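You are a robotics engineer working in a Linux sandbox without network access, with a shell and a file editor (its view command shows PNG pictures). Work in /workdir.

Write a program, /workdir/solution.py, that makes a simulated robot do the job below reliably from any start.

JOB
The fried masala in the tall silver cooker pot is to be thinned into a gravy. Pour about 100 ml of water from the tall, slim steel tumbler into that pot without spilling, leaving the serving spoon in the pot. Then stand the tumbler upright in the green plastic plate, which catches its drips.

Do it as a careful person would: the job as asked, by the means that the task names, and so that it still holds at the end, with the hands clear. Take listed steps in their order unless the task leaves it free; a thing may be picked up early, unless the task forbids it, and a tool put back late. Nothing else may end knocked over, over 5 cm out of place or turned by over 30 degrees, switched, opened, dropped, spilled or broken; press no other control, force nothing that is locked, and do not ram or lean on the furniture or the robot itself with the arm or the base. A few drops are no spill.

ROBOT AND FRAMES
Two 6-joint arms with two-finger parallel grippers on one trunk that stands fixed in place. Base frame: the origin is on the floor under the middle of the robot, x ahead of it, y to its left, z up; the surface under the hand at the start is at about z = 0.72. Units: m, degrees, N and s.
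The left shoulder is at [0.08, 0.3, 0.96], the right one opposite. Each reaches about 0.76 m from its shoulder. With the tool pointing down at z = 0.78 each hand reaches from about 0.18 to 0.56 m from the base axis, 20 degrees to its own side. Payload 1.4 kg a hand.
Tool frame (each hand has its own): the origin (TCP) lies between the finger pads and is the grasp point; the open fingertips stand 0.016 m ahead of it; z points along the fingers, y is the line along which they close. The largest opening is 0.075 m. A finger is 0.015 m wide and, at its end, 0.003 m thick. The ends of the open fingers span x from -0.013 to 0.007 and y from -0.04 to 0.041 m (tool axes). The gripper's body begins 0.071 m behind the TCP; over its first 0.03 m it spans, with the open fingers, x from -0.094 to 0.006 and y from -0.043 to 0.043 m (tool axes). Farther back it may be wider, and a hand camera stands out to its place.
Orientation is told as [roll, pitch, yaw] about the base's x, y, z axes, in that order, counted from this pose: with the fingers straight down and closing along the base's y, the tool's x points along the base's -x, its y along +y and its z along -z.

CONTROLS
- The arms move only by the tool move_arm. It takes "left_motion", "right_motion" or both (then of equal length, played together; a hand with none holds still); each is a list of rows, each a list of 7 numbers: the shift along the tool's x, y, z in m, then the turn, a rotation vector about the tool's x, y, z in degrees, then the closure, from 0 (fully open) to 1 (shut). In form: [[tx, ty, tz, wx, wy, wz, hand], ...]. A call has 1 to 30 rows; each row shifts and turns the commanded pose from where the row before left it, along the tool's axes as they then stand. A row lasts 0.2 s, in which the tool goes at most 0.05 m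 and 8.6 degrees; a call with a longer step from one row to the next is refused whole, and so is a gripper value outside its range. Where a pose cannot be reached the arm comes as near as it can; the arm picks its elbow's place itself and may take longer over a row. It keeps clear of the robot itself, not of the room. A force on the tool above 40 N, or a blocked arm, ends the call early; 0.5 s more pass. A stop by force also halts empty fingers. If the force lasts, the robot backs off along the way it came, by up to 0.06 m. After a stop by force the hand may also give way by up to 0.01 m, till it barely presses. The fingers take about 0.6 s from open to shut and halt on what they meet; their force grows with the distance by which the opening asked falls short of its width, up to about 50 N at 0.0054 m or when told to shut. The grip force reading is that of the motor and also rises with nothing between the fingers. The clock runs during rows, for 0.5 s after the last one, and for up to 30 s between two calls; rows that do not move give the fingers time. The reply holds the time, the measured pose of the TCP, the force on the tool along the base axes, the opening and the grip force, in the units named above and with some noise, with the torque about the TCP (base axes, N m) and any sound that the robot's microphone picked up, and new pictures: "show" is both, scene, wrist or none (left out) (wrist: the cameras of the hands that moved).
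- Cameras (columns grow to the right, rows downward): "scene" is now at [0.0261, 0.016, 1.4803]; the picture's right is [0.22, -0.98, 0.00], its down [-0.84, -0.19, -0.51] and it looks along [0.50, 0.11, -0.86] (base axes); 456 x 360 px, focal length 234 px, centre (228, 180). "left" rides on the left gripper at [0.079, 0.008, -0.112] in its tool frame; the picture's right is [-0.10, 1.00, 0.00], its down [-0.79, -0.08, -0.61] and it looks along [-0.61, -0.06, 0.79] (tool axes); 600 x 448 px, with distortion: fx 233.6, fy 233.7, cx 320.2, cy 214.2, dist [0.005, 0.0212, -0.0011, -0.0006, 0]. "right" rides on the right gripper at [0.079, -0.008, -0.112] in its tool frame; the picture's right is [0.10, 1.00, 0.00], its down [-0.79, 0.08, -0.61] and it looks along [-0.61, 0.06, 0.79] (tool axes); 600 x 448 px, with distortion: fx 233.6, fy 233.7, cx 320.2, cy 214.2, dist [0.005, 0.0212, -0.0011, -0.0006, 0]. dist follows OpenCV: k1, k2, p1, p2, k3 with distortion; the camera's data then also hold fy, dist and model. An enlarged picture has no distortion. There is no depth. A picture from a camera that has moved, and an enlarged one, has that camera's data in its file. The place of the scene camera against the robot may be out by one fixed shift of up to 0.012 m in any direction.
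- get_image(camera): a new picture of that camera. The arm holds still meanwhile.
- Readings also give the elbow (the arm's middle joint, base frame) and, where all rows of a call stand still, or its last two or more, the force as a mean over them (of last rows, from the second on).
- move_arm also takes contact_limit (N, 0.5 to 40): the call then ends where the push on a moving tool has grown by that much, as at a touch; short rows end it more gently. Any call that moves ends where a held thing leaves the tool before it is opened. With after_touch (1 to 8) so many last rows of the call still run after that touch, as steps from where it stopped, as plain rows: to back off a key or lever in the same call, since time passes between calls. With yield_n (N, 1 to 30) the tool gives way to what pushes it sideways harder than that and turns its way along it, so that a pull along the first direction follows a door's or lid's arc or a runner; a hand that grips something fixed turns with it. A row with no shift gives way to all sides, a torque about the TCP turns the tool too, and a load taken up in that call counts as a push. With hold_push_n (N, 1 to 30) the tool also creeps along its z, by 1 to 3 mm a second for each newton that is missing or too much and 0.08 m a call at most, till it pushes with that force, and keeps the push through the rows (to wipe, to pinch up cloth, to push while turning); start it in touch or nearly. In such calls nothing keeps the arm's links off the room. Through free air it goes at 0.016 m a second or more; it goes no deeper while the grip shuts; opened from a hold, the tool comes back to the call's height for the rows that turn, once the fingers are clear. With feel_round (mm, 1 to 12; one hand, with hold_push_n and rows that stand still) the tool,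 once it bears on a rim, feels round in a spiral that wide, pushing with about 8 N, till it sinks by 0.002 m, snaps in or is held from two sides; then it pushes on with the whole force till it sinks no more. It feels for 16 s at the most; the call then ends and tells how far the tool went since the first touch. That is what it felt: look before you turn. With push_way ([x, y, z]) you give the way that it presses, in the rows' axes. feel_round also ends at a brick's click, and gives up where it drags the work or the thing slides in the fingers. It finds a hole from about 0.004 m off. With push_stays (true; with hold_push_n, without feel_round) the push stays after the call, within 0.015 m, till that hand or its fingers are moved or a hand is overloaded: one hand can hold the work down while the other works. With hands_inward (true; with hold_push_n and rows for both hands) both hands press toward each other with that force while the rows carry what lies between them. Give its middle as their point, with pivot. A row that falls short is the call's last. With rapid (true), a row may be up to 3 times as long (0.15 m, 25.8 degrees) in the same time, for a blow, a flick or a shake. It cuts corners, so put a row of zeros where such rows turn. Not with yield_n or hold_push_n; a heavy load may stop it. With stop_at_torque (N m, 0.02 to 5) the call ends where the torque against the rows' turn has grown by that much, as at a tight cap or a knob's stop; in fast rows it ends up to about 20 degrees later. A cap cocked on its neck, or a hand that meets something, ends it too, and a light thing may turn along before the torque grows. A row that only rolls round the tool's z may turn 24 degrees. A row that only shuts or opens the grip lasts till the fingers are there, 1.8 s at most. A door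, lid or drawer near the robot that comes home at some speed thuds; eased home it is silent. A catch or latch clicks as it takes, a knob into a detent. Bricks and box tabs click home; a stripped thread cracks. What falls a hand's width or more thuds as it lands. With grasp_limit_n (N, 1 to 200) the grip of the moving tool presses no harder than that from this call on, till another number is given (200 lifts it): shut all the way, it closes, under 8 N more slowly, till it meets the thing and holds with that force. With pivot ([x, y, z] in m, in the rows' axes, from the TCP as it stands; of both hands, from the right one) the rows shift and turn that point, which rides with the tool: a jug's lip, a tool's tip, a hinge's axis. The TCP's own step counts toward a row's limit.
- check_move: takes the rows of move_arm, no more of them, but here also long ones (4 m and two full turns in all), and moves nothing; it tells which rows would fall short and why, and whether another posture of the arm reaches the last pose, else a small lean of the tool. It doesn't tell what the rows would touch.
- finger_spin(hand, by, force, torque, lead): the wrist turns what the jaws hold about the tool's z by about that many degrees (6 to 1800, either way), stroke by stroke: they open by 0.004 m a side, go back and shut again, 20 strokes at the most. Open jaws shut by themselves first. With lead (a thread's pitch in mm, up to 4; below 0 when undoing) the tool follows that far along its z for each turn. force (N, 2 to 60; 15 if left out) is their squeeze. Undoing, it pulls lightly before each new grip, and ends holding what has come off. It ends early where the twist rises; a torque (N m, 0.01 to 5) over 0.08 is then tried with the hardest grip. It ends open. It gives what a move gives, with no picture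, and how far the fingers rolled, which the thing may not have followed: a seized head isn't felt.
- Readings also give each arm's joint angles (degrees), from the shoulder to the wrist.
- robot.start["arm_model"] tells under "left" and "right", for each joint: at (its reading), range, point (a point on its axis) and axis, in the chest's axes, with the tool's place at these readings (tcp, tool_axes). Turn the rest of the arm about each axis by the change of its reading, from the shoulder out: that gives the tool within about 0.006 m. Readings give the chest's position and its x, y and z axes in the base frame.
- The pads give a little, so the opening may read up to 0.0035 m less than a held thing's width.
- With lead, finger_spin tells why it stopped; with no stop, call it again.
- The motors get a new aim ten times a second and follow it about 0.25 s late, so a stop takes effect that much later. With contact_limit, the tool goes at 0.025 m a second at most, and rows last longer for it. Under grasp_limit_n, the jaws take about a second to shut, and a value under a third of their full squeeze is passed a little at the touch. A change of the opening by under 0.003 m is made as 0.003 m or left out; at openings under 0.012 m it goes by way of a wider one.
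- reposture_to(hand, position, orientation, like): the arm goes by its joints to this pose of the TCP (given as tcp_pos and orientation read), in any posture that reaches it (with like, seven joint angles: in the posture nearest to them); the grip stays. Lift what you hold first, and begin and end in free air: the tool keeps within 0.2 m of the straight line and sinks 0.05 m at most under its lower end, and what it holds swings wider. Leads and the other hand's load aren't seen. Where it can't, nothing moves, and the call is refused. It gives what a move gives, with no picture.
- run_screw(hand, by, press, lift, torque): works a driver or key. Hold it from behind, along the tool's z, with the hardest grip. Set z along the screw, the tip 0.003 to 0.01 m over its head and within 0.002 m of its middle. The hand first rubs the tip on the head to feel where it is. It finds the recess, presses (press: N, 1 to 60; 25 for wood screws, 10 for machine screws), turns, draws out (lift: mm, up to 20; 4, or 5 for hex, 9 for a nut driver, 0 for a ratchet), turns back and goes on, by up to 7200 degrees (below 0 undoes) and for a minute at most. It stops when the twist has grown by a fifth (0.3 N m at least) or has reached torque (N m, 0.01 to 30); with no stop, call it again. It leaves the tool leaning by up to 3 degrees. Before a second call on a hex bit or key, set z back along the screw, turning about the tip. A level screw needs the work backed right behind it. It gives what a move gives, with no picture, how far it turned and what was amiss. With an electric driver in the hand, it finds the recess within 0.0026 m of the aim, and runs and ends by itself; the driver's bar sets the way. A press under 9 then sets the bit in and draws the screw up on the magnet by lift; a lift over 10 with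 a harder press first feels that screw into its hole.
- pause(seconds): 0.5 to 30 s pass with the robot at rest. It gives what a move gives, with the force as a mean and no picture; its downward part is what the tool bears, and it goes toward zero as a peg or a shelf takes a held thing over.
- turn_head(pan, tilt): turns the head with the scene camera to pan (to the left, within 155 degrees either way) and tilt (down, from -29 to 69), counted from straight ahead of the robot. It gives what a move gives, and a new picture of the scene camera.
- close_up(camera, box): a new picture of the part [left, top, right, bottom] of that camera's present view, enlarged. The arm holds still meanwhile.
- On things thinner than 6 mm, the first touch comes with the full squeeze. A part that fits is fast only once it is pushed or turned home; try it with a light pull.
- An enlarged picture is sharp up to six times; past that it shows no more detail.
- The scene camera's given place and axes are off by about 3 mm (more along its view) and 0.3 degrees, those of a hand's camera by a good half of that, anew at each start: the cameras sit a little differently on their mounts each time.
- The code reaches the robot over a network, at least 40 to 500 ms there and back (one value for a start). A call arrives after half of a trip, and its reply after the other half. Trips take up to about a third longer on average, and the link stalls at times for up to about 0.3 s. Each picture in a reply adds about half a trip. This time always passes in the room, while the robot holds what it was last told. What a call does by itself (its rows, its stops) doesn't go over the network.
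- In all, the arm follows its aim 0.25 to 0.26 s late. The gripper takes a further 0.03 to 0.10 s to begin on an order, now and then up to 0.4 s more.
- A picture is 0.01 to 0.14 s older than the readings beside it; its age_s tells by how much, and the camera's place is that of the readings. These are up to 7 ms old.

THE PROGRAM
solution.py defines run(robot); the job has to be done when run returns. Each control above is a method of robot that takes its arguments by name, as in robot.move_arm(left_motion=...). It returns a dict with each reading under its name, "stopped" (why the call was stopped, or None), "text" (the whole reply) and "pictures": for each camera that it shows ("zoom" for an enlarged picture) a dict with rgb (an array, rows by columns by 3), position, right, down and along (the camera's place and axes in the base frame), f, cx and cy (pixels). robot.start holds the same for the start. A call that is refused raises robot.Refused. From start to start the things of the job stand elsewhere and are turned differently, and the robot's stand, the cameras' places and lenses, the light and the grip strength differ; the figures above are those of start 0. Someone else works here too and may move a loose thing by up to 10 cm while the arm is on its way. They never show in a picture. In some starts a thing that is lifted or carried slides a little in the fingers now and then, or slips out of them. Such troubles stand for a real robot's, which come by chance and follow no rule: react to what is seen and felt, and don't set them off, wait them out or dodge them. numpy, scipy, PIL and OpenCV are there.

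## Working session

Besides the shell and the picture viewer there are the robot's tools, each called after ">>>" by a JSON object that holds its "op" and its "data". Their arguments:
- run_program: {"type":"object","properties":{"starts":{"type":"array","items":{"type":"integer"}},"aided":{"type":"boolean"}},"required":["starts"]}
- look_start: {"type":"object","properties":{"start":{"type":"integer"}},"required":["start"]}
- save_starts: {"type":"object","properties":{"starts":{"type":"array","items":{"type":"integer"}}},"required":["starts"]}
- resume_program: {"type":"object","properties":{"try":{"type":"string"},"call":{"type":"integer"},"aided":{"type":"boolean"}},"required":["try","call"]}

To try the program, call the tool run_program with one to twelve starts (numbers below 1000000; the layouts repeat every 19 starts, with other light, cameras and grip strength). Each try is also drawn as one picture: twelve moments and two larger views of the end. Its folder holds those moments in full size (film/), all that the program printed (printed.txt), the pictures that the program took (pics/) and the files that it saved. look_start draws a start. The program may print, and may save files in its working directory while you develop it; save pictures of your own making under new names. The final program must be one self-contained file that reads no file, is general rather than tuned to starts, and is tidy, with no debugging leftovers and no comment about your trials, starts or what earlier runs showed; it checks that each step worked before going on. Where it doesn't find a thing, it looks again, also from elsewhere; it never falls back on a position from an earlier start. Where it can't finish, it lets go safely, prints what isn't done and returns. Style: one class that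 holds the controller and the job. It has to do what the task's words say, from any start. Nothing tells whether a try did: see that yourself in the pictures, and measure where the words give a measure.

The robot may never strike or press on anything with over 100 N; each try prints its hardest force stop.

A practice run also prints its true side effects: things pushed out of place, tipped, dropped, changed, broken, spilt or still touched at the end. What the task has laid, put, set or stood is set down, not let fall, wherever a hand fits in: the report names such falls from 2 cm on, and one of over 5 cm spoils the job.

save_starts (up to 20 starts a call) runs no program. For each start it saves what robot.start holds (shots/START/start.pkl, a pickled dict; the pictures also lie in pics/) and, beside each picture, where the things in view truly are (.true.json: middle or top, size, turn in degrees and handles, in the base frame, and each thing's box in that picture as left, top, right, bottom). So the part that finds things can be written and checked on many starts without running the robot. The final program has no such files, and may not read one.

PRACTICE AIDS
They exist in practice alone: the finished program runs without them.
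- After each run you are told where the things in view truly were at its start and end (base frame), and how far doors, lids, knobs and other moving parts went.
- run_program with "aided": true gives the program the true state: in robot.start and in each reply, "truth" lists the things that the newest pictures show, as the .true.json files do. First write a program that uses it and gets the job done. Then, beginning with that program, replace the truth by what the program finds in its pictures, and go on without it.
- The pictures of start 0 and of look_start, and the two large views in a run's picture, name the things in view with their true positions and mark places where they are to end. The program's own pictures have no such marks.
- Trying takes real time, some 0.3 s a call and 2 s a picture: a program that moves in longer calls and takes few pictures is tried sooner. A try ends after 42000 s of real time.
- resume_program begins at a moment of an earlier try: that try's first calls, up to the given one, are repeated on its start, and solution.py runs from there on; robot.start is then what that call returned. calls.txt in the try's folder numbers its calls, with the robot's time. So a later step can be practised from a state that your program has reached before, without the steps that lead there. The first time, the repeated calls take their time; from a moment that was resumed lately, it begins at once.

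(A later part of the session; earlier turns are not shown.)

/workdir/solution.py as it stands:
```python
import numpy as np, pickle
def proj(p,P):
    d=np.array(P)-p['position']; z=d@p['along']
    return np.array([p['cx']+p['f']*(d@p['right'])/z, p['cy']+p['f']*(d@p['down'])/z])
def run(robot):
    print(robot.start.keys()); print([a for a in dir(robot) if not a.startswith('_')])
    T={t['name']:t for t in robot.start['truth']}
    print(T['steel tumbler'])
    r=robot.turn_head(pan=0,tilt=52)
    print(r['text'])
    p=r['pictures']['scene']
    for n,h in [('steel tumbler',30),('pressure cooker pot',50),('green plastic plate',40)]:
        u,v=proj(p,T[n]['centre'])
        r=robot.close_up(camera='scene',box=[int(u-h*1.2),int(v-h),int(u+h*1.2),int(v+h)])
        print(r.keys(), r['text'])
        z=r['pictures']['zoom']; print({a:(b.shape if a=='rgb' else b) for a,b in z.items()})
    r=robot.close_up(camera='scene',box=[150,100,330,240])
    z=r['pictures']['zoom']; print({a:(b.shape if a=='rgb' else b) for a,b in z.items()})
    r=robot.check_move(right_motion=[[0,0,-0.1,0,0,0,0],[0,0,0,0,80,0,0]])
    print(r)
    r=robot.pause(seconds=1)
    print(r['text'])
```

```bash
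cd /workdir; ls -R runs/002_start0; cut -c1-400 runs/002_start0/printed.txt | grep -v "^left_\|^right_" | head -50; cat runs/002_start0/calls.txt
```

```text
runs/002_start0:
calls.txt
film
film.png
pics
printed.txt
solution.py

runs/002_start0/film:
00_0s.png
01_0s.png
02_1s.png
03_1s.png
04_1s.png
05_1s.png
06_7s.png
07_7s.png
08_7s.png
09_7s.png
10_7s.png
11_7s.png

runs/002_start0/pics:
000_left.json
000_left.png
000_right.json
000_right.png
000_scene.json
000_scene.png
001_scene.json
001_scene.png
002_zoom.json
002_zoom.png
003_zoom.json
003_zoom.png
004_zoom.json
004_zoom.png
005_zoom.json
005_zoom.png
dict_keys(['stopped', 'text', 'time', 'left_tcp_pos', 'left_orientation', 'left_contact_force', 'left_moment', 'left_gripper_width', 'left_grasp_force', 'left_joint angles', 'left_elbow', 'right_tcp_pos', 'right_orientation', 'right_contact_force', 'right_moment', 'right_gripper_width', 'right_grasp_force', 'right_joint angles', 'right_elbow', 'chest position', 'chest axes', 'head pan, tilt', 'tru
['Refused', 'start']
{'name': 'steel tumbler', 'centre': [0.542, 0.008, 0.784], 'size': [0.066, 0.063, 0.128], 'yaw': 51.0, 'tilt': 0, 'foot_top_z': [0.72, 0.848]}
time: 1.4
chest position: [0.0, 0.0001, 0.9599]
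chest axes: [[1.0, 0.0, 0.0], [0.0, 1.0, 0.0], [0.0, 0.0, 1.0]]
head pan, tilt: [-0.1, 52.1]
dict_keys(['stopped', 'text', '6.00 times; it has an f, cx and cy of its own', 'truth', 'pictures']) 6.00 times; it has an f, cx and cy of its own
{'position': array([ 3.6500e-02, -1.0000e-04,  1.4899e+00]), 'right': array([-0.0012, -1.    ,  0.    ]), 'down': array([-0.7886,  0.0009, -0.6149]), 'along': array([ 6.149e-01, -7.000e-04, -7.886e-01]), 'f': 1406.6, 'cx': 246.0, 'cy': 126.0, 'age_s': 0.066, 'rgb': (360, 456, 3)}
dict_keys(['stopped', 'text', '3.60 times; it has an f, cx and cy of its own', 'truth', 'pictures']) 3.60 times; it has an f, cx and cy of its own
{'position': array([ 3.6500e-02, -1.0000e-04,  1.4899e+00]), 'right': array([-0.0012, -1.    ,  0.    ]), 'down': array([-0.7886,  0.0009, -0.6149]), 'along': array([ 6.149e-01, -7.000e-04, -7.886e-01]), 'f': 844.0, 'cx': 469.2, 'cy': 180.0, 'age_s': 0.078, 'rgb': (360, 456, 3)}
dict_keys(['stopped', 'text', '4.50 times; it has an f, cx and cy of its own', 'truth', 'pictures']) 4.50 times; it has an f, cx and cy of its own
{'position': array([ 3.6500e-02, -1.0000e-04,  1.4899e+00]), 'right': array([-0.0012, -1.    ,  0.    ]), 'down': array([-0.7886,  0.0009, -0.6149]), 'along': array([ 6.149e-01, -7.000e-04, -7.886e-01]), 'f': 1054.9, 'cx': 3.0, 'cy': 99.0, 'age_s': 0.08, 'rgb': (360, 456, 3)}
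{'position': array([ 3.6500e-02, -1.0000e-04,  1.4899e+00]), 'right': array([-0.0012, -1.    ,  0.    ]), 'down': array([-0.7886,  0.0009, -0.6149]), 'along': array([ 6.149e-01, -7.000e-04, -7.886e-01]), 'f': 593.9, 'cx': 197.6, 'cy': 205.3, 'age_s': 0.092, 'rgb': (360, 456, 3)}
{'stopped': None, 'text': 'right hand would fall short: row 2 (row 2: joint 4 at its end (1 is at the shoulder); short by 0.001 m and 75.0 degrees; no clear posture reaches the last pose from here)', 'right hand would fall short': 'row 2 (row 2: joint 4 at its end (1 is at the shoulder); short by 0.001 m and 75.0 degrees; no clear posture reaches the last pose from here)', 'truth': [{'name': 'stee
time: 6.7
chest position: [0.0, 0.0001, 0.9599]
chest axes: [[1.0, 0.0, 0.0], [0.0, 1.0, 0.0], [0.0, 0.0, 1.0]]
head pan, tilt: [-0.1, 52.1]
1 1.4 s turn_head
2 2.1 s close_up
3 2.8 s close_up
4 3.4 s close_up
5 4.1 s close_up
6 4.8 s check_move
7 6.7 s pause
```

```bash
cd /workdir; cat > mont.py <<'E'
import sys, cv2, numpy as np
def mont(files, out, cols=3, scale=1.0, label=True, gamma=None):
    ims=[]
    for f in files:
        im=cv2.imread(f) if isinstance(f,str) else f
        if gamma: im=(255*(im/255.)**gamma).astype(np.uint8)
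        im=cv2.resize(im,None,fx=scale,fy=scale,interpolation=cv2.INTER_AREA if scale<1 else cv2.INTER_CUBIC)
        if label and isinstance(f,str):
            t='/'.join(f.split('/')[-3::2]); cv2.putText(im,t,(3,12),0,0.42,(0,0,0),3); cv2.putText(im,t,(3,12),0,0.42,(0,255,255),1)
        ims.append(im)
    h=max(i.shape[0] for i in ims); w=max(i.shape[1] for i in ims)
    cols=min(cols,len(ims)); rows=(len(ims)+cols-1)//cols
    M=np.zeros((rows*h,cols*w,3),np.uint8)
    for k,i in enumerate(ims): M[k//cols*h:k//cols*h+i.shape[0],k%cols*w:k%cols*w+i.shape[1]]=i
    cv2.imwrite(out,M)
if __name__=='__main__':
    mont(sys.argv[4:],sys.argv[1],int(sys.argv[2]),float(sys.argv[3]))
E
python3 mont.py pics/a.png 2 1.6 runs/002_start0/pics/00[2-5]_zoom.png
```

```text
(no output)
```

View /workdir/pics/a.png

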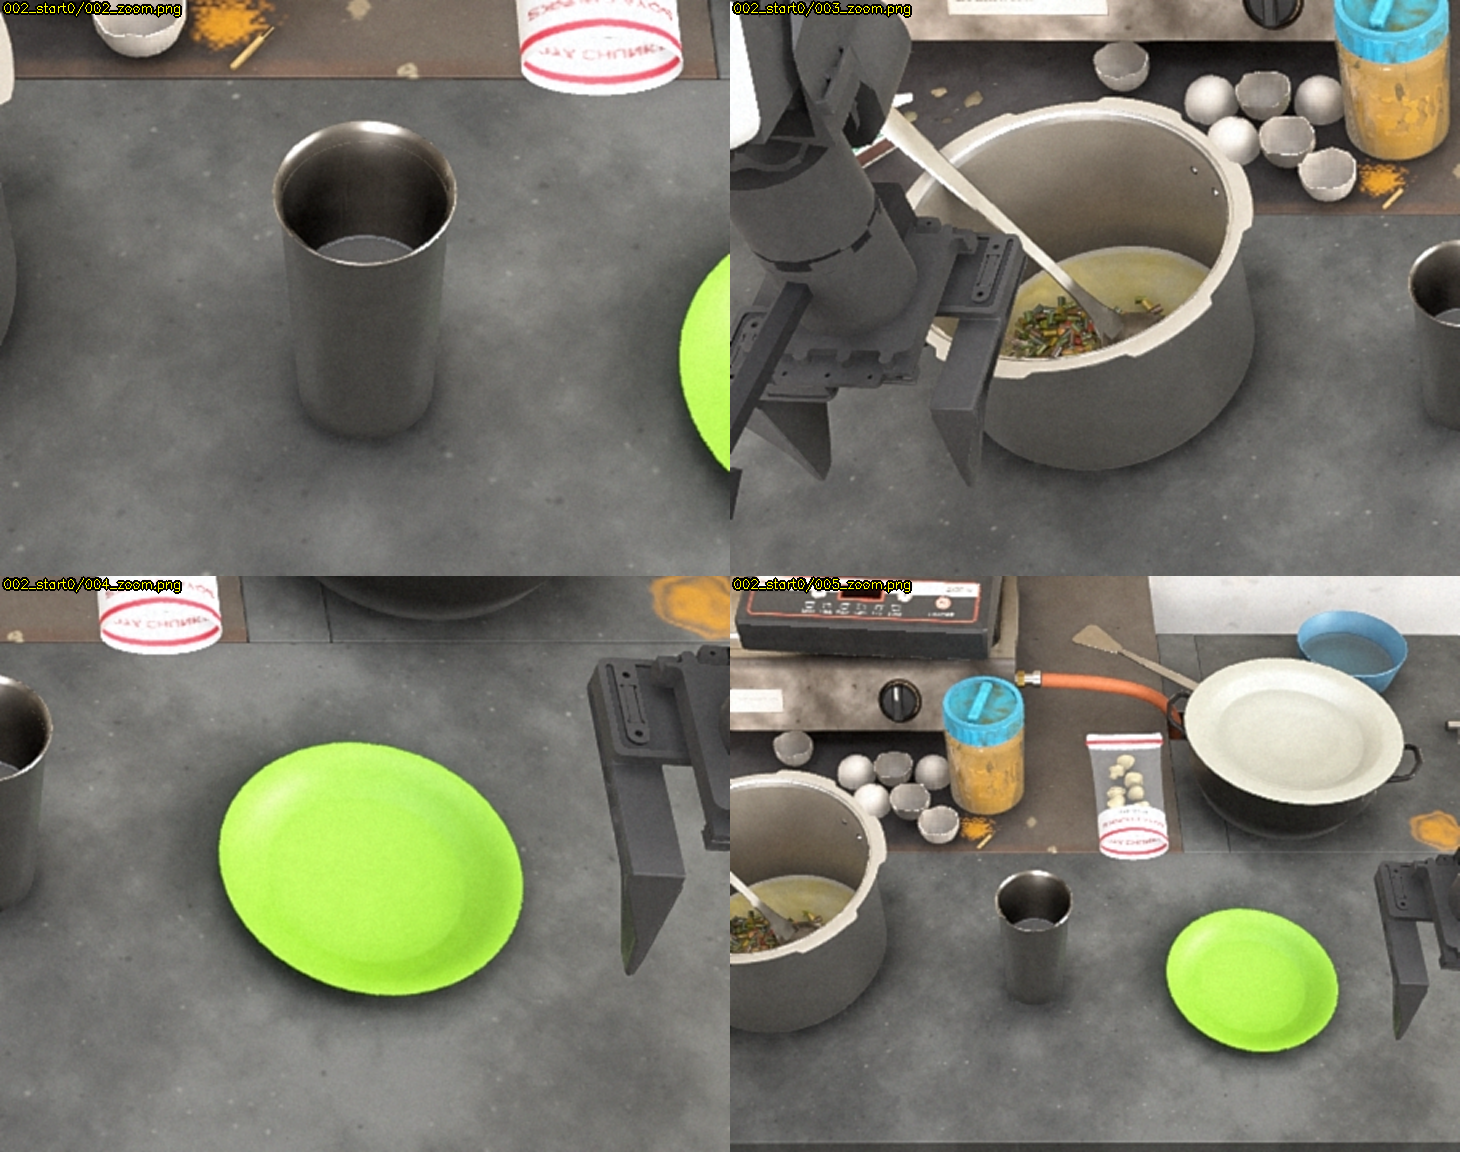

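```bash
cd /workdir; cat > kin.py <<'E'
import numpy as np, pickle
from scipy.spatial.transform import Rotation as Rot
R0=np.diag([-1.,1,-1])
def rv(v): return Rot.from_rotvec(v).as_matrix()
def rz(a): return rv([0,0,np.radians(a)])
class Arm:
    def __init__(s,m,chest):
        k=[0,1,3,4,5,6]
        s.at=np.array(m['at'])[k]; s.rng=np.array(m['range'])[k]
        s.pt=np.array(m['point'])[k]+chest; s.ax=np.array(m['axis'])[k]; s.ax/=np.linalg.norm(s.ax,axis=1)[:,None]
        s.p=np.array(m['tcp'])+chest; s.R=Rot.from_matrix(np.array(m['tool_axes']).T).as_matrix()
    def fk(s,q):
        R=np.eye(3); t=np.zeros(3); pts=[];axs=[]
        for i in range(6):
            pts.append(R@s.pt[i]+t); axs.append(R@s.ax[i])
            Q=rv(s.ax[i]*np.radians(q[i]-s.at[i]))
            t=t+R@(s.pt[i]-Q@s.pt[i]); R=R@Q
        return R@s.p+t,R@s.R,np.array(pts),np.array(axs)
    def ik(s,p,R,q=None):
        q=np.array(s.at if q is None else q,float)
        for it in range(60):
            pp,RR,pts,axs=s.fk(q)
            e=np.r_[p-pp,0.2*Rot.from_matrix(R@RR.T).as_rotvec()]
            if np.linalg.norm(e)<2e-4: break
            J=np.vstack([np.cross(axs,pp-pts).T,0.2*axs.T])
            d=np.linalg.solve(J.T@J+1e-4*np.eye(6),J.T@e)
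            d*=min(1,0.4/np.abs(d).max())
            q=np.clip(q+np.degrees(d),s.rng[:,0],s.rng[:,1])
        return q,np.linalg.norm(e)
def side(az,phi):
    return rz(az)@rv([0,-np.radians(90-phi),0])@R0
E
cat > t1.py <<'E'
from kin import *
import json
np.set_printoptions(precision=3,suppress=True,linewidth=150)
s=pickle.load(open('shots/0/start.pkl','rb'))
A=Arm(s['arm_model']['right'],np.array(s['chest position']))
print(side(0,20))
for xy in [(0.705,0.012),(0.678,-0.045),(0.417,0.053),(0.424,-0.067),(0.473,-0.251),(0.583,-0.18)]:
    az=np.degrees(np.arctan2(xy[1]+.3,xy[0]-.06))
    for phi in [15,20,25,30,35]:
        q,e=A.ik(np.r_[xy,0.805],side(az,phi)); 
        p=np.r_[xy,0.805]-0.1*side(az,0)[:,2]; q2,e2=A.ik(p,side(az,phi))
        print(xy,phi,q.round(),round(e,4),q2.round(),round(e2,4))
for pot in [(0.63,0.25),(0.58,0.25),(0.53,0.2),(0.58,0.15)]:
  az0=np.degrees(np.arctan2(pot[1]+.3,pot[0]-.06))
  for phi in [20,30]:
    for daz in [-20,0,20,40]:
        az=az0+daz
        out=[]
        for th in [0,40,80]:
            Rt=rz(az)@rv([-np.radians(th),0,0])
            lip=np.r_[pot,0.855+0.04 if th>60 else 0.855+0.15]-0.05*np.array([np.cos(np.radians(az0)),np.sin(np.radians(az0)),0])
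            p=lip-Rt@np.array([0,0.032,0.043])
            q,e=A.ik(p,Rt@side(0,phi)); out+=[q.round(),round(e,3)]
        print(pot,phi,daz,*out)
E
python3 t1.py
```

```text
[[-0.342  0.     0.94 ]
 [ 0.     1.     0.   ]
 [-0.94   0.    -0.342]]
(0.705, 0.012) 15 [ 26.  74.  58. -27.  90.  -0.] 0.0 [ 26.  56.  99. -50.  90.  -0.] 0.0
(0.705, 0.012) 20 [ 26.  75.  53. -17.  90.  -0.] 0.0001 [ 26.  54.  97. -41.  90.  -0.] 0.0001
(0.705, 0.012) 25 [26. 76. 45. -6. 90. -0.] 0.0001 [ 26.  53.  93. -31.  90.  -0.] 0.0
(0.705, 0.012) 30 [26. 81. 31.  8. 90. -0.] 0.0001 [ 26.  53.  89. -22.  90.  -0.] 0.0002
(0.705, 0.012) 35 [26. 83. 23. 18. 90. -0.] 0.0088 [ 26.  54.  83. -12.  90.  -0.] 0.0
(0.678, -0.045) 15 [ 22.  64.  81. -40.  90.  -0.] 0.0 [ 22.  50. 114. -59.  90.  -0.] 0.0
(0.678, -0.045) 20 [ 22.  63.  77. -30.  90.  -0.] 0.0 [ 22.  48. 112. -50.  90.  -0.] 0.0002
(0.678, -0.045) 25 [ 22.  63.  73. -21.  90.  -0.] 0.0 [ 22.  46. 109. -40.  90.  -0.] 0.0
(0.678, -0.045) 30 [ 22.  64.  67. -10.  90.  -0.] 0.0001 [ 22.  45. 105. -30.  90.  -0.] 0.0
(0.678, -0.045) 35 [22. 66. 59.  1. 90. -0.] 0.0 [ 22.  45. 100. -20.  90.  -0.] 0.0
(0.417, 0.053) 15 [ 45.  44. 132. -71.  90.  -0.] 0.0 [ 45.  40. 156. -88.  90.  -0.] 0.015
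(0.417, 0.053) 20 [ 45.  41. 130. -61.  90.  -0.] 0.0 [ 45.  34. 154. -78.  90.  -0.] 0.0
(0.417, 0.053) 25 [ 45.  38. 127. -50.  90.  -0.] 0.0 [ 45.  28. 152. -66.  90.  -0.] 0.0
(0.417, 0.053) 30 [ 45.  36. 124. -40.  90.  -0.] 0.0 [ 45.  24. 149. -54.  90.  -0.] 0.0002
(0.417, 0.053) 35 [ 45.  35. 120. -30.  90.  -0.] 0.0 [ 45.  22. 146. -42.  90.  -0.] 0.0
(0.424, -0.067) 15 [ 33.  40. 149. -84.  90.  -0.] 0.0 [ 33.  42. 175. -88.  90.  -0.] 0.1301
(0.424, -0.067) 20 [ 33.  35. 147. -72.  90.  -0.] 0.0001 [ 33.  35. 171. -88.  90.  -0.] 0.039
(0.424, -0.067) 25 [ 33.  31. 145. -61.  90.  -0.] 0.0 [ 33.  25. 168. -79.  90.  -0.] 0.0
(0.424, -0.067) 30 [ 33.  28. 142. -50.  90.  -0.] 0.0001 [ 33.  18. 166. -63.  90.  -0.] 0.0
(0.424, -0.067) 35 [ 33.  26. 138. -39.  90.  -0.] 0.0 [ 33.  13. 162. -50.  90.  -0.] 0.0001
(0.473, -0.251) 15 [  7.  40. 153. -88.  90.  -0.] 0.0 [  7.  45. 175. -88.  90.  -0.] 0.1408
(0.473, -0.251) 20 [  7.  34. 151. -75.  90.  -0.] 0.0 [  7.  36. 175. -88.  90.  -0.] 0.0685
(0.473, -0.251) 25 [  7.  29. 149. -63.  90.  -0.] 0.0 [  7.  26. 172. -83.  90.  -0.] 0.0
(0.473, -0.251) 30 [  7.  26. 146. -52.  90.  -0.] 0.0001 [  7.  16. 169. -66.  90.  -0.] 0.0
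(0.473, -0.251) 35 [  7.  24. 142. -41.  90.  -0.] 0.0 [  7.  11. 166. -51.  90.  -0.] 0.0001
(0.583, -0.18) 15 [ 13.  47. 123. -65.  90.  -0.] 0.0 [ 13.  40. 148. -83.  90.  -0.] 0.0
(0.583, -0.18) 20 [ 13.  44. 121. -55.  90.  -0.] 0.0 [ 13.  35. 146. -72.  90.  -0.] 0.0
(0.583, -0.18) 25 [ 13.  42. 118. -45.  90.  -0.] 0.0 [ 13.  31. 144. -60.  90.  -0.] 0.0
(0.583, -0.18) 30 [ 13.  41. 114. -35.  90.  -0.] 0.0 [ 13.  28. 141. -49.  90.  -0.] 0.0
(0.583, -0.18) 35 [ 13.  40. 110. -25.  90.  -0.] 0.0001 [ 13.  26. 137. -38.  90.  -0.] 0.0
(0.63, 0.25) 20 -20 [ 46.  80.   5.  25. 110.   8.] 0.009 [ 49.  67.  32.   7. 126. -31.] 0.023 [ 52.  86.  25. -16. 137. -77.] 0.024
(0.63, 0.25) 20 0 [41. 69. 29. 11. 87. -1.] 0.011 [ 45.  80.   6.  19. 104. -38.] 0.01 [ 49.  83.  33. -22. 114. -79.] 0.0
(0.63, 0.25) 20 20 [37. 70. 27. 13. 65. -9.] 0.033 [ 40.  82.   2.  21.  80. -44.] 0.016 [ 44.  78.  43. -28.  89. -81.] 0.0
(0.63, 0.25) 20 40 [ 34.  72.  25.  18.  46. -19.] 0.07 [ 37.  83.   2.  22.  58. -51.] 0.04 [ 39.  84.  30. -20.  65. -82.] 0.0
(0.63, 0.25) 30 -20 [ 45.  68.  25.  27. 108.  10.] 0.037 [ 50.  69.  25.  23. 131. -25.] 0.055 [ 53.  86.  25. -12. 147. -74.] 0.049
(0.63, 0.25) 30 0 [41. 68. 25. 25. 87. -1.] 0.04 [ 46.  69.  25.  19. 110. -36.] 0.036 [ 50.  85.  27. -16. 125. -78.] 0.015
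(0.63, 0.25) 30 20 [ 38.  69.  25.  26.  68. -13.] 0.059 [ 42.  68.  26.  16.  89. -45.] 0.034 [ 46.  83.  32. -19. 102. -80.] 0.0
(0.63, 0.25) 30 40 [ 35.  70.  25.  30.  51. -26.] 0.091 [ 39.  68.  27.  17.  67. -54.] 0.049 [ 42.  82.  32. -20.  77. -82.] 0.0
(0.58, 0.25) 20 -20 [ 48.  58.  49.   4. 110.   8.] 0.0 [ 52.  65.  34.  10. 127. -30.] 0.0 [ 56.  80.  38. -23. 139. -77.] 0.0
(0.58, 0.25) 20 0 [43. 58. 48.  3. 87. -1.] 0.0 [ 48.  57.  49.  -1. 104. -38.] 0.0 [ 52.  70.  60. -36. 115. -79.] 0.0
(0.58, 0.25) 20 20 [ 39.  76.  14.  23.  64. -10.] 0.001 [ 43.  60.  45.   0.  80. -45.] 0.0 [ 46.  67.  66. -39.  89. -81.] 0.0
(0.58, 0.25) 20 40 [ 36.  70.  27.  20.  45. -21.] 0.04 [ 39.  72.  22.  14.  57. -52.] 0.007 [ 41.  70.  59. -36.  64. -82.] 0.0
(0.58, 0.25) 30 -20 [ 48.  76.   7.  39. 108.  11.] 0.007 [ 53.  63.  34.  19. 131. -25.] 0.023 [ 57.  85.  25. -11. 148. -73.] 0.018
(0.58, 0.25) 30 0 [43. 67. 24. 28. 87. -2.] 0.01 [ 49.  75.  10.  29. 111. -35.] 0.004 [ 54.  76.  46. -25. 126. -78.] 0.0
(0.58, 0.25) 30 20 [ 40.  68.  25.  29.  67. -14.] 0.031 [ 45.  73.  14.  26.  89. -45.] 0.002 [ 49.  69.  60. -34. 102. -80.] 0.0
(0.58, 0.25) 30 40 [ 38.  68.  25.  33.  50. -27.] 0.064 [ 41.  79.   2.  33.  67. -54.] 0.019 [ 44.  69.  60. -34.  77. -82.] 0.0
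(0.53, 0.2) 20 -20 [ 49.  39.  84. -11. 111.   8.] 0.0 [ 53.  42.  76.  -9. 128. -29.] 0.0 [ 57.  61.  79. -44. 140. -77.] 0.0
(0.53, 0.2) 20 0 [ 43.  39.  83. -12.  87.  -1.] 0.0 [ 48.  38.  83. -16. 104. -38.] 0.0 [ 52.  55.  91. -52. 115. -79.] 0.0
(0.53, 0.2) 20 20 [ 38.  45.  72.  -5.  63. -11.] 0.0 [ 42.  40.  81. -16.  79. -45.] 0.0 [ 46.  54.  95. -55.  89. -81.] 0.0
(0.53, 0.2) 20 40 [ 35.  58.  46.  17.  42. -24.] 0.0 [ 38.  46.  69.  -7.  56. -52.] 0.0 [ 41.  56.  90. -52.  64. -82.] 0.0
(0.53, 0.2) 30 -20 [ 48.  42.  69.  11. 108.  11.] 0.0 [ 54.  49.  57.  16. 133. -21.] 0.0 [ 58.  65.  66. -31. 151. -72.] 0.0
(0.53, 0.2) 30 0 [43. 43. 68.  9. 87. -2.] 0.0 [ 50.  42.  70.   2. 111. -35.] 0.0 [ 55.  58.  83. -44. 127. -78.] 0.0
(0.53, 0.2) 30 20 [ 39.  50.  55.  18.  66. -15.] 0.0 [ 45.  42.  72.  -1.  89. -45.] 0.0 [ 50.  54.  91. -50. 103. -80.] 0.0
(0.53, 0.2) 30 40 [ 36.  66.  23.  42.  48. -30.] 0.009 [ 40.  46.  63.   5.  66. -55.] 0.0 [ 44.  54.  91. -50.  77. -82.] 0.0
(0.58, 0.15) 20 -20 [ 43.  39.  83. -10. 111.   8.] 0.0 [ 47.  42.  76.  -9. 128. -29.] 0.0 [ 51.  61.  78. -44. 140. -77.] 0.0
(0.58, 0.15) 20 0 [ 37.  40.  82. -12.  87.  -1.] 0.0 [ 42.  39.  83. -16. 104. -38.] 0.0 [ 46.  55.  90. -52. 115. -79.] 0.0
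(0.58, 0.15) 20 20 [ 32.  45.  72.  -4.  63. -11.] 0.0 [ 37.  40.  81. -15.  79. -45.] 0.0 [ 41.  54.  94. -54.  89. -81.] 0.0
(0.58, 0.15) 20 40 [ 29.  59.  45.  17.  42. -24.] 0.0 [ 32.  46.  69.  -7.  56. -52.] 0.0 [ 35.  56.  90. -52.  64. -82.] 0.0
(0.58, 0.15) 30 -20 [ 42.  43.  68.  11. 108.  11.] 0.0 [ 48.  49.  56.  16. 133. -21.] 0.0 [ 52.  66.  65. -31. 150. -72.] 0.0
(0.58, 0.15) 30 0 [37. 44. 67.  9. 87. -2.] 0.0 [ 44.  43.  70.   2. 111. -35.] 0.0 [ 49.  58.  82. -44. 127. -78.] 0.0
(0.58, 0.15) 30 20 [ 33.  51.  54.  19.  66. -15.] 0.0 [ 39.  42.  71.  -1.  89. -45.] 0.0 [ 44.  55.  90. -50. 102. -80.] 0.0
(0.58, 0.15) 30 40 [ 31.  66.  25.  41.  48. -30.] 0.011 [ 35.  47.  62.   6.  66. -55.] 0.0 [ 38.  55.  90. -50.  77. -82.] 0.0
```

```bash
cd /workdir; cat > devbase.py <<'E'
import numpy as np, pickle, cv2
from scipy.spatial.transform import Rotation as Rot
np.set_printoptions(precision=4,suppress=True,linewidth=170)
R0=np.diag([-1.,1,-1])
def rv(v): return Rot.from_rotvec(v).as_matrix()
def rz(a): return rv([0,0,np.radians(a)])
def side(az,phi): return rz(az)@rv([0,-np.radians(90-phi),0])@R0
def proj(p,P):
    d=np.array(P)-p['position']; z=d@p['along']
    return np.array([p['cx']+p['f']*(d@p['right'])/z, p['cy']+p['f']*(d@p['down'])/z])
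class Dev:
    def __init__(s,robot):
        s.rb=robot; s.r=robot.start; s.scene=robot.start['pictures']['scene']; s.T={}
        s.note(s.r)
        s.cmd={h:s.pose(h) for h in ('left','right')}; s.grip={'left':0,'right':0}; s.log=[]
    def note(s,r):
        if 'right_tcp_pos' in r: s.r=r
        for t in r.get('truth') or []: s.T[t['name']]=t
        return r
    def pose(s,h):
        return np.array(s.r[h+'_tcp_pos']), Rot.from_euler('xyz',s.r[h+'_orientation'],degrees=True).as_matrix()@R0
    def line(s,h,p,R,v=0.03,w=6,n=None):
        p0,Q=s.cmd[h]; d=Rot.from_matrix(R@Q.T).as_rotvec()
        if n is None: n=int(np.ceil(1.57*max(np.linalg.norm(p-p0)/v,np.degrees(np.linalg.norm(d))/w,0.5)))
        return [(p0+(p-p0)*t, rv(d*t)@Q) for t in (1-np.cos(np.pi*np.arange(1,n+1)/n))/2]
    def play(s,paths,show=None,**kw):
        n=max(len(v) for v in paths.values())
        for k in range(0,n,30):
            a={}
            for h,path in paths.items():
                rows=[]
                for i in range(k,min(n,k+30)):
                    p,R=path[min(i,len(path)-1)]; p0,Q=s.cmd[h]
                    rows.append([*map(float,Q.T@(p-p0)),*map(float,np.degrees(Rot.from_matrix(Q.T@R).as_rotvec())),s.grip[h]])
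                    s.cmd[h]=(p,R)
                a[h+'_motion']=rows
            if show and k+30>=n: a['show']=show
            r=s.note(s.rb.move_arm(**a,**kw))
            if r['stopped']: print('STOPPED',r['stopped']); break
        extra=[l for l in r['text'].split('\n') if not l.startswith(('left_','right_','chest','head','time'))]
        if extra: print('   text:',extra)
        return r
    def go(s,h,p,R,v=0.03,w=6,**kw):
        return s.play({h:s.line(h,np.array(p,float),R,v,w)},**kw)
    def rep(s,tag,h='right'):
        p,R=s.pose(h); pc,Rc=s.cmd[h]
        print(f"{tag} t={s.r['time']} p={p} err={(1000*(p-pc)).round(1)} rot={np.degrees(Rot.from_matrix(R@Rc.T).as_rotvec()).round(1)} F={s.r[h+'_contact_force']} w={s.r[h+'_gripper_width']} g={s.r[h+'_grasp_force']} q={s.r[h+'_joint angles']}")
    def zoom(s,P,k=6.0,tag=''):
        u,v=proj(s.scene,P); w,h=228/k,180/k
        u=np.clip(u,w,456-w); v=np.clip(v,h,360-h)
        r=s.note(s.rb.close_up(camera='scene',box=[round(u-w),round(v-h),round(u+w),round(v+h)]))
        s.keep(tag,r); return r['pictures']['zoom']
    def keep(s,tag,r):
        s.log.append(dict(tag=tag,pics=r['pictures'],truth=r.get('truth'),read={k:v for k,v in s.r.items() if k not in('pictures','truth')}))
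        t=s.T['steel tumbler']; print('   pic',tag,'tumbler',t['centre'],t['tilt'],t['yaw'],t['foot_top_z'])
    def save(s): pickle.dump(s.log,open('log.pkl','wb'))
E
cat > e1.py <<'E'
def run(robot):
    d=Dev(robot)
    try: job(d)
    finally: d.save()
def job(d):
    d.scene=d.note(d.rb.turn_head(pan=0,tilt=52))['pictures']['scene']
    d.rep('start')
    up=np.array([0,0,0.07])
    d.play({h:d.line(h,d.cmd[h][0]+up,d.cmd[h][1]) for h in('left','right')})
    d.play({'left':d.line('left',np.array([0.27,0.5,0.97]),rz(40)@R0),'right':d.line('right',np.array([0.5,-0.4,0.97]),side(-12,35))},show='both')
    d.rep('park'); d.rep('parkL','left')
    c=np.array(d.T['steel tumbler']['centre']); pot=np.array(d.T['pressure cooker pot']['centre']); plate=np.array(d.T['green plastic plate']['centre'])
    d.zoom(c,6,'stand')
    az=np.degrees(np.arctan2(c[1]+.3,c[0]-.06)); R=side(az,25); a=rz(az)[:,0]
    g=np.r_[c[:2],0.805]
    d.go('right',g-0.11*a+[0,0,0.08],R); d.rep('pre0')
    r=d.go('right',g-0.10*a+[0,0,0.01],R,show='both'); d.rep('pre'); d.keep('pre',r)
    e=g-0.10*a+[0,0,0.01]-d.pose('right')[0]
    r=d.go('right',g-0.05*a+e,R,v=0.015,show='wrist'); d.rep('pre2'); d.keep('pre2',r)
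    d.zoom(g-0.04*a,4,'pre2z')
    r=d.go('right',g+e,R,v=0.01,show='wrist'); d.rep('at'); d.keep('at',r)
    d.zoom(g,4,'atz')
    d.grip['right']=1
    r=d.play({'right':[d.cmd['right']]*5},show='wrist',grasp_limit_n=30); d.rep('shut'); d.keep('shut',r)
    d.zoom(g,4,'shutz')
    r=d.go('right',g+e+[0,0,0.16],R,v=0.02,show='wrist'); d.rep('lift'); d.keep('lift',r)
    d.zoom(d.pose('right')[0],4.5,'liftz')
    az0=np.degrees(np.arctan2(pot[1]+.3,pot[0]-.06)); az=az0+12
    def pp(th):
        Rt=rz(az)@rv([-np.radians(th),0,0])
        z=0.855+np.interp(th,[0,30,50,65,80],[0.16,0.135,0.10,0.07,0.045])
        lip=np.r_[pot[:2],z]-0.04*rz(az0)[:,0]-0.01*rz(az)[:,1]
        return lip-Rt@np.array([0,0.032,0.043]),Rt@side(0,25)
    d.go('right',*pp(0),v=0.02); d.rep('over')
    d.zoom(d.pose('right')[0],4.5,'overz')
    last=0
    for th in [30,50,56,60,63,66,69,72,75,40,0]:
        n=max(3,int(abs(th-last)/3))
        d.play({'right':[pp(t) for t in np.linspace(last,th,n+1)[1:]]+[pp(th)]*3}); last=th
        d.rep(f'tilt{th}')
        u=d.pose('right')[1]@side(0,25).T[:,2]; print('   read tilt',np.degrees(np.arccos(u[2])).round(2))
        d.zoom(d.pose('right')[0],4.5,f'tilt{th}')
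    azp=np.degrees(np.arctan2(plate[1]+.3,plate[0]-.06)); R=side(azp,25)
    d.go('right',np.r_[plate[:2],0.96],R,v=0.02); d.rep('overplate')
    d.zoom(d.pose('right')[0],4.5,'overplate')
    d.go('right',np.r_[plate[:2],0.84],R,v=0.02); d.rep('low')
    for k in range(10):
        d.go('right',d.cmd['right'][0]-[0,0,0.005],R); d.rep('down')
    d.zoom(d.pose('right')[0],4.5,'down')
    d.grip['right']=0
    d.play({'right':[d.cmd['right']]*4}); d.rep('open')
    d.go('right',d.cmd['right'][0]-0.08*rz(azp)[:,0]+[0,0,0.04],R); d.rep('back')
    d.zoom(plate+[0,0,0.06],6,'end')
E
cat devbase.py e1.py > solution.py
```

```text
(no output)
```

>>> {"op": "run_program", "data": {"starts": [0], "aided": true}}

```text
start 0: the program ran to its end; ended at 100 s after 56 calls; force stops 0; side effects: spilled 4 ml or g; something was spilt; picture: runs/003_start0/film.png
truly, at the start (base frame, m): steel tumbler middle [0.542, 0.008, 0.784], turned 51.0 degrees; pressure cooker pot middle [0.58, 0.25, 0.788], turned 90.0 degrees; green plastic plate middle [0.539, -0.197, 0.729], turned -37.0 degrees; steel serving spoon middle [0.597, 0.282, 0.812], turned 61.0 degrees; eggshell half middle [0.729, 0.109, 0.732], turned -150.0 degrees; aluminium cover plate middle [0.808, -0.265, 0.801], turned -90.0 degrees; eggshell half middle [0.776, 0.189, 0.732], turned 110.0 degrees; eggshell half middle [0.763, 0.143, 0.732], turned 160.0 degrees; black iron pot middle [0.808, -0.265, 0.764], turned -90.0 degrees; spent match middle [0.725, 0.06, 0.721], turned -35.0 degrees
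truly, at the end (base frame, m): steel tumbler middle [0.536, -0.209, 0.788], turned 54.0 degrees; pressure cooker pot middle [0.58, 0.25, 0.788], turned 90.0 degrees; green plastic plate middle [0.539, -0.197, 0.729], turned -37.0 degrees; soya chunk middle [0.747, -0.101, 0.727], turned -88.0 degrees; soya chunk middle [0.763, -0.109, 0.729], turned -148.0 degrees; aluminium cover plate middle [0.808, -0.265, 0.801], turned -90.0 degrees; soya chunk middle [0.769, -0.082, 0.728], turned -171.0 degrees; black iron pot middle [0.808, -0.265, 0.764], turned -90.0 degrees; open soya chunk packet middle [0.785, -0.096, 0.734]; spent match middle [0.725, 0.06, 0.721], turned -35.0 degrees; steel serving spoon middle [0.597, 0.28, 0.812], turned 62.0 degrees
truly, parts that move: black gas knob turns from 0 (shut) to 160 (open) degrees: 0 at the start, 0 to 0 on the way, 0 at the end; minus key slides from 0 (shut) to 2 (open) mm: -0 at the start, -0 to -0 on the way, -0 at the end
120.0, -120.0]"]
down t=86.5 p=[ 0.5019 -0.2185  0.8101] err=[-37.1 -21.5 -14.9] rot=[-1.   3.2 -3.2] F=[0.1, 0.8, 0.7] w=0.0593 g=26.5 q=[11.1, 29.3, 0.0, 138.7, -49.8, 92.1, 0.7]
   text: ["right joints allow a turn about the tool's z of: [120.0, -120.0]"]
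down t=87.7 p=[ 0.5024 -0.2184  0.8061] err=[-36.6 -21.4 -13.9] rot=[-1.   3.1 -3.3] F=[-0.3, 0.0, 0.5] w=0.0593 g=26.7 q=[11.2, 30.4, 0.0, 138.7, -50.9, 92.1, 0.7]
   text: ["right joints allow a turn about the tool's z of: [120.0, -120.0]"]
down t=88.8 p=[ 0.5036 -0.2183  0.8032] err=[-35.4 -21.3 -11.8] rot=[-0.8  2.5 -3.2] F=[-0.5, 1.4, 1.0] w=0.0593 g=27.0 q=[11.1, 31.6, 0.0, 138.7, -52.7, 92.1, 0.7]
   text: ["right joints allow a turn about the tool's z of: [120.0, -120.0]"]
down t=90.0 p=[ 0.5054 -0.2179  0.8025] err=[-33.6 -20.9  -7.5] rot=[-0.6  1.7 -3.3] F=[-1.2, 0.1, 2.8] w=0.0593 g=27.2 q=[11.1, 32.4, 0.0, 138.7, -54.3, 92.1, 0.7]
   text: ["right joints allow a turn about the tool's z of: [120.0, -120.0]"]
down t=91.2 p=[ 0.5085 -0.2171  0.8022] err=[-30.5 -20.1  -2.8] rot=[-0.4  0.5 -3.2] F=[-2.8, -0.6, 2.5] w=0.0593 g=26.1 q=[11.2, 33.4, 0.0, 138.7, -56.5, 92.1, 0.7]
   text: ["right joints allow a turn about the tool's z of: [120.0, -120.0]"]
down t=92.3 p=[ 0.5109 -0.2166  0.8021] err=[-28.1 -19.6   2.1] rot=[-0.1 -0.4 -3.2] F=[-2.8, -1.4, 3.8] w=0.0593 g=26.5 q=[11.2, 34.3, 0.0, 138.6, -58.4, 92.1, 0.7]
   text: ["right joints allow a turn about the tool's z of: [120.0, -120.0]"]
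down t=93.5 p=[ 0.5143 -0.2161  0.8022] err=[-24.7 -19.1   7.2] rot=[ 0.1 -1.5 -3.2] F=[-3.1, -1.3, 5.2] w=0.0593 g=26.2 q=[11.2, 35.4, 0.0, 138.4, -60.2, 92.1, 0.7]
   text: ["right joints allow a turn about the tool's z of: [120.0, -120.0]"]
down t=94.7 p=[ 0.5167 -0.215   0.8021] err=[-22.3 -18.   12.1] rot=[ 0.3 -2.5 -3.1] F=[-3.8, -0.3, 5.1] w=0.0593 g=26.9 q=[11.2, 36.3, 0.0, 138.2, -62.0, 92.1, 0.7]
   pic down tumbler [0.518, -0.213, 0.792] 12 45.0 [0.72, 0.863]
   text: ["right joints allow a turn about the tool's z of: [120.0, -120.0]"]
open t=97.3 p=[ 0.5126 -0.2162  0.7918] err=[-26.4 -19.2   1.8] rot=[-0.  -0.7 -3.1] F=[-0.5, 0.7, 1.2] w=0.0749 g=0.1 q=[11.1, 37.2, 0.0, 138.2, -61.1, 92.1, 0.7]
   text: ["right joints allow a turn about the tool's z of: [120.0, -120.0]"]
back t=99.2 p=[ 0.4342 -0.2289  0.828 ] err=[-26.6 -15.1  -2. ] rot=[-0.1 -0.3 -3. ] F=[1.8, -0.9, -2.8] w=0.0749 g=0.0 q=[11.7, 19.2, 0.0, 157.5, -62.0, 92.4, 0.9]
   pic end tumbler [0.536, -0.209, 0.788] 0 54.0 [0.724, 0.852]
```

```bash
cd /workdir; grep -v "joints allow a turn about the tool's z of: \[[-0-9., ]*\]\"\]$" runs/003_start0/printed.txt | grep -v ^down | cut -c1-230; grep text runs/003_start0/printed.txt | sed 's/[-0-9.]\+/N/g' | sort | uniq -c; ls runs/003_start0 runs/003_start0/pics | grep -v json | tr '\n' ' '
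```

```text
start t=1.4 p=[ 0.3967 -0.3008  0.884 ] err=[ 0.  -0.2  0. ] rot=[0. 0. 0.] F=[-0.2, 0.2, -0.1] w=0.0749 g=0.1 q=[-0.3, 26.9, 0.0, 93.3, 60.0, 89.7, -0.3]
park t=7.4 p=[ 0.4995 -0.4003  0.9671] err=[-0.5 -0.3 -2.9] rot=[-0.3  0.9  0.1] F=[1.2, -0.3, 0.3] w=0.0749 g=0.0 q=[-13.0, 4.9, 0.0, 117.2, 3.7, 89.3, -1.1]
parkL t=7.4 p=[0.2693 0.4989 0.9691] err=[-0.7 -1.1 -0.9] rot=[ 0.1 -0.   0. ] F=[-2.6, -3.0, -2.3] w=0.0749 g=0.2 q=[-43.0, 13.1, 0.0, 92.4, 74.4, 90.1, -3.1]
   pic stand tumbler [0.542, 0.008, 0.784] 0 51.0 [0.72, 0.848]
pre0 t=13.5 p=[ 0.4476 -0.055   0.8841] err=[-1.7 -3.8 -0.9] rot=[-0.2  0.6 -0.3] F=[-2.8, -1.6, 1.7] w=0.0749 g=0.1 q=[32.3, 15.7, 0.0, 135.8, -35.9, 90.0, 0.1]
pre t=15.2 p=[ 0.4564 -0.0485  0.8159] err=[-1.3 -2.7  0.9] rot=[-0.2  0.4 -0.4] F=[-2.1, -0.8, 3.2] w=0.0749 g=0.1 q=[32.4, 31.7, 0.0, 135.5, -51.6, 90.1, 0.1]
   pic pre tumbler [0.542, 0.008, 0.784] 0 51.0 [0.72, 0.848]
pre2 t=17.9 p=[ 0.5026 -0.0171  0.8092] err=[ 1.4 -0.8  5.1] rot=[ 0.4 -0.5 -0.2] F=[-4.5, -2.6, 2.1] w=0.0749 g=0.0 q=[32.6, 40.1, 0.0, 121.4, -47.2, 90.1, 0.1]
   pic pre2 tumbler [0.542, 0.008, 0.784] 0 51.0 [0.72, 0.848]
   pic pre2z tumbler [0.542, 0.008, 0.784] 0 51.0 [0.72, 0.848]
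at t=21.3 p=[0.5453 0.0097 0.8094] err=[ 2.  -1.   5.3] rot=[ 0.4 -0.6 -0.2] F=[-3.3, -2.5, 2.4] w=0.0749 g=0.0 q=[32.6, 46.7, 0.0, 106.9, -39.3, 90.1, 0.1]
   pic at tumbler [0.542, 0.008, 0.784] 0 51.0 [0.72, 0.848]
   pic atz tumbler [0.542, 0.008, 0.784] 0 51.0 [0.72, 0.848]
shut t=24.6 p=[0.5458 0.0106 0.8088] err=[ 2.5 -0.1  4.7] rot=[ 0.3 -0.7 -0.3] F=[-3.2, -2.8, 1.2] w=0.0632 g=29.6 q=[32.7, 46.9, 0.0, 106.6, -39.2, 90.3, 0.0]
   pic shut tumbler [0.541, 0.009, 0.785] 1 51.0 [0.72, 0.85]
   pic shutz tumbler [0.541, 0.009, 0.785] 1 51.0 [0.72, 0.85]
lift t=29.1 p=[0.5355 0.0035 0.9313] err=[ -7.8  -7.2 -32.8] rot=[-2.7  4.1 -0.3] F=[0.4, 0.5, -5.2] w=0.0624 g=29.8 q=[32.6, 28.8, 0.0, 98.9, -7.8, 90.2, 0.0]
   pic lift tumbler [0.527, 0.004, 0.906] 4 57.0 [0.839, 0.973]
   pic liftz tumbler [0.527, 0.004, 0.906] 4 57.0 [0.839, 0.973]
over t=33.5 p=[0.5788 0.1673 0.9436] err=[ -9.6 -31.8 -28.4] rot=[-3.2  3.7 -3.9] F=[2.3, 0.9, -3.0] w=0.0624 g=29.4 q=[39.1, 72.2, 0.0, 17.5, 31.0, 75.9, -6.7]
   pic overz tumbler [0.574, 0.169, 0.931] 4 79.0 [0.864, 0.998]
tilt30 t=37.8 p=[0.5897 0.1715 0.9505] err=[-13.4 -18.6 -18.3] rot=[-0.2  2.8 -2. ] F=[2.9, 2.7, -0.3] w=0.0624 g=29.4 q=[43.3, 61.2, 0.0, 43.8, 8.6, 89.1, -31.0]
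   read tilt 27.82
   pic tilt30 tumbler [0.587, 0.166, 0.922] 25 80.0 [0.846, 0.999]
tilt50 t=41.2 p=[0.596  0.1602 0.9293] err=[-10.7 -27.7 -22.6] rot=[-2.   3.6 -3. ] F=[1.8, 0.8, -0.7] w=0.0624 g=28.6 q=[45.4, 60.1, 0.0, 56.4, -6.3, 98.7, -48.9]
   read tilt 48.14
   pic tilt50 tumbler [0.602, 0.147, 0.905] 45 74.0 [0.829, 0.982]
tilt56 t=44.1 p=[0.5967 0.1604 0.9272] err=[-10.1 -27.4 -18.3] rot=[-1.4  3.6 -3. ] F=[0.3, 0.2, 0.0] w=0.0624 g=28.8 q=[46.0, 60.3, 0.0, 59.3, -11.8, 100.7, -54.2]
   read tilt 53.8
   pic tilt56 tumbler [0.605, 0.146, 0.905] 51 73.0 [0.831, 0.98]
tilt60 t=46.9 p=[0.5967 0.1604 0.921 ] err=[ -9.8 -27.6 -20.2] rot=[-1.9  3.6 -2.9] F=[0.5, 0.1, 0.4] w=0.0624 g=28.5 q=[46.4, 61.1, 0.0, 60.8, -15.4, 102.1, -58.2]
   read tilt 58.02
   pic tilt60 tumbler [0.606, 0.145, 0.9] 55 71.0 [0.828, 0.973]
tilt63 t=49.7 p=[0.5972 0.1609 0.9174] err=[ -9.  -27.3 -20.6] rot=[-1.7  3.6 -3.1] F=[-1.6, -2.0, 0.0] w=0.0624 g=28.5 q=[46.8, 62.0, 0.0, 61.6, -18.3, 103.2, -61.0]
   read tilt 60.98
   pic tilt63 tumbler [0.608, 0.145, 0.898] 58 70.0 [0.827, 0.969]
tilt66 t=52.6 p=[0.5965 0.1615 0.9125] err=[ -9.2 -27.  -22.6] rot=[-1.7  3.6 -3.1] F=[0.8, 0.6, -0.5] w=0.0624 g=29.3 q=[47.1, 62.9, 0.0, 62.6, -21.3, 104.1, -63.9]
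   read tilt 63.97
   pic tilt66 tumbler [0.608, 0.145, 0.894] 61 69.0 [0.825, 0.963]
tilt69 t=55.4 p=[0.5965 0.1619 0.9118] err=[ -8.6 -26.9 -21. ] rot=[-1.8  3.6 -3.1] F=[0.8, -0.2, -0.2] w=0.0624 g=29.1 q=[47.3, 63.5, 0.0, 63.1, -23.4, 104.9, -66.8]
   read tilt 66.97
   pic tilt69 tumbler [0.608, 0.145, 0.894] 64 68.0 [0.827, 0.961]
tilt72 t=58.3 p=[0.5962 0.1622 0.9076] err=[ -8.2 -27.1 -22.9] rot=[-2.   3.5 -3. ] F=[1.0, 1.3, -0.7] w=0.0624 g=28.8 q=[47.6, 64.6, 0.0, 63.8, -26.4, 105.6, -70.1]
   read tilt 70.2
   pic tilt72 tumbler [0.609, 0.145, 0.892] 67 66.0 [0.827, 0.956]
tilt75 t=61.1 p=[0.5957 0.1636 0.9083] err=[ -7.9 -26.2 -19.8] rot=[-2.1  3.3 -3.2] F=[-0.8, -1.3, -0.2] w=0.0624 g=28.9 q=[48.0, 65.4, 0.0, 63.8, -28.6, 106.5, -73.2]
   read tilt 73.35
   pic tilt75 tumbler [0.609, 0.146, 0.893] 70 65.0 [0.831, 0.956]
tilt40 t=65.5 p=[0.5997 0.1529 0.9212] err=[ -5.9 -35.7 -38.9] rot=[-3.8  3.  -4.6] F=[-1.4, -1.3, -3.7] w=0.0624 g=28.8 q=[43.9, 61.1, 0.0, 52.0, 0.6, 96.4, -41.1]
   read tilt 39.88
   pic tilt40 tumbler [0.603, 0.139, 0.895] 37 75.0 [0.817, 0.973]
tilt0 t=70.4 p=[0.5789 0.1737 0.9552] err=[ -9.5 -25.4 -16.8] rot=[-2.2  1.6 -3.3] F=[-2.9, -1.9, -1.0] w=0.062 g=26.9 q=[39.6, 71.7, 0.0, 17.3, 29.5, 76.1, -7.2]
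   read tilt 2.71
   pic tilt0 tumbler [0.567, 0.172, 0.928] 8 83.0 [0.859, 0.998]
overplate t=79.4 p=[ 0.503  -0.217   0.9378] err=[-36.  -20.  -22.2] rot=[-1.1  3.9 -2.9] F=[1.8, 1.1, -2.4] w=0.0597 g=29.4 q=[11.3, 5.6, 0.0, 129.2, -15.8, 92.0, 0.7]
   pic overplate tumbler [0.501, -0.213, 0.918] 4 45.0 [0.852, 0.985]
low t=83.0 p=[ 0.503  -0.2184  0.8264] err=[-36.  -21.4 -13.6] rot=[-0.9  2.9 -3.3] F=[0.3, 0.9, 0.5] w=0.0593 g=26.5 q=[11.1, 25.8, 0.0, 138.5, -46.3, 92.1, 0.7]
   pic down tumbler [0.518, -0.213, 0.792] 12 45.0 [0.72, 0.863]
open t=97.3 p=[ 0.5126 -0.2162  0.7918] err=[-26.4 -19.2   1.8] rot=[-0.  -0.7 -3.1] F=[-0.5, 0.7, 1.2] w=0.0749 g=0.1 q=[11.1, 37.2, 0.0, 138.2, -61.1, 92.1, 0.7]
back t=99.2 p=[ 0.4342 -0.2289  0.828 ] err=[-26.6 -15.1  -2. ] rot=[-0.1 -0.3 -3. ] F=[1.8, -0.9, -2.8] w=0.0749 g=0.0 q=[11.7, 19.2, 0.0, 157.5, -62.0, 92.4, 0.9]
   pic end tumbler [0.536, -0.209, 0.788] 0 54.0 [0.724, 0.852]
      2    text: ["left joints allow a turn about the tool's z of: [N, N]", "right joints allow a turn about the tool's z of: [N, N]"]
     31    text: ["right joints allow a turn about the tool's z of: [N, N]"]
      1    text: ['right hand out of reach, approached as far as the arm can: row N (row N: the arm is stretched; short by N m and N degrees)', "right joints allow a turn about the tool's z of: [N, N]"]
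runs/003_start0: calls.txt film film.png log.pkl pics printed.txt solution.py  runs/003_start0/pics: 000_left.png 000_right.png 000_scene.png 001_scene.png 003_left.png 003_right.png 003_scene.png 004_zoom.png 007_right.png 007_scene.png 008_right.png 009_zoom.png 010_right.png 012_zoom.png 013_right.png 014_zoom.png 015_right.png 017_zoom.png 019_zoom.png 022_zoom.png 024_zoom.png 027_zoom.png 029_zoom.png 032_zoom.png 034_zoom.png 037_zoom.png 039_zoom.png 042_zoom.png 044_zoom.png 047_zoom.png 051_zoom.png 065_zoom.png 069_zoom.png 
```

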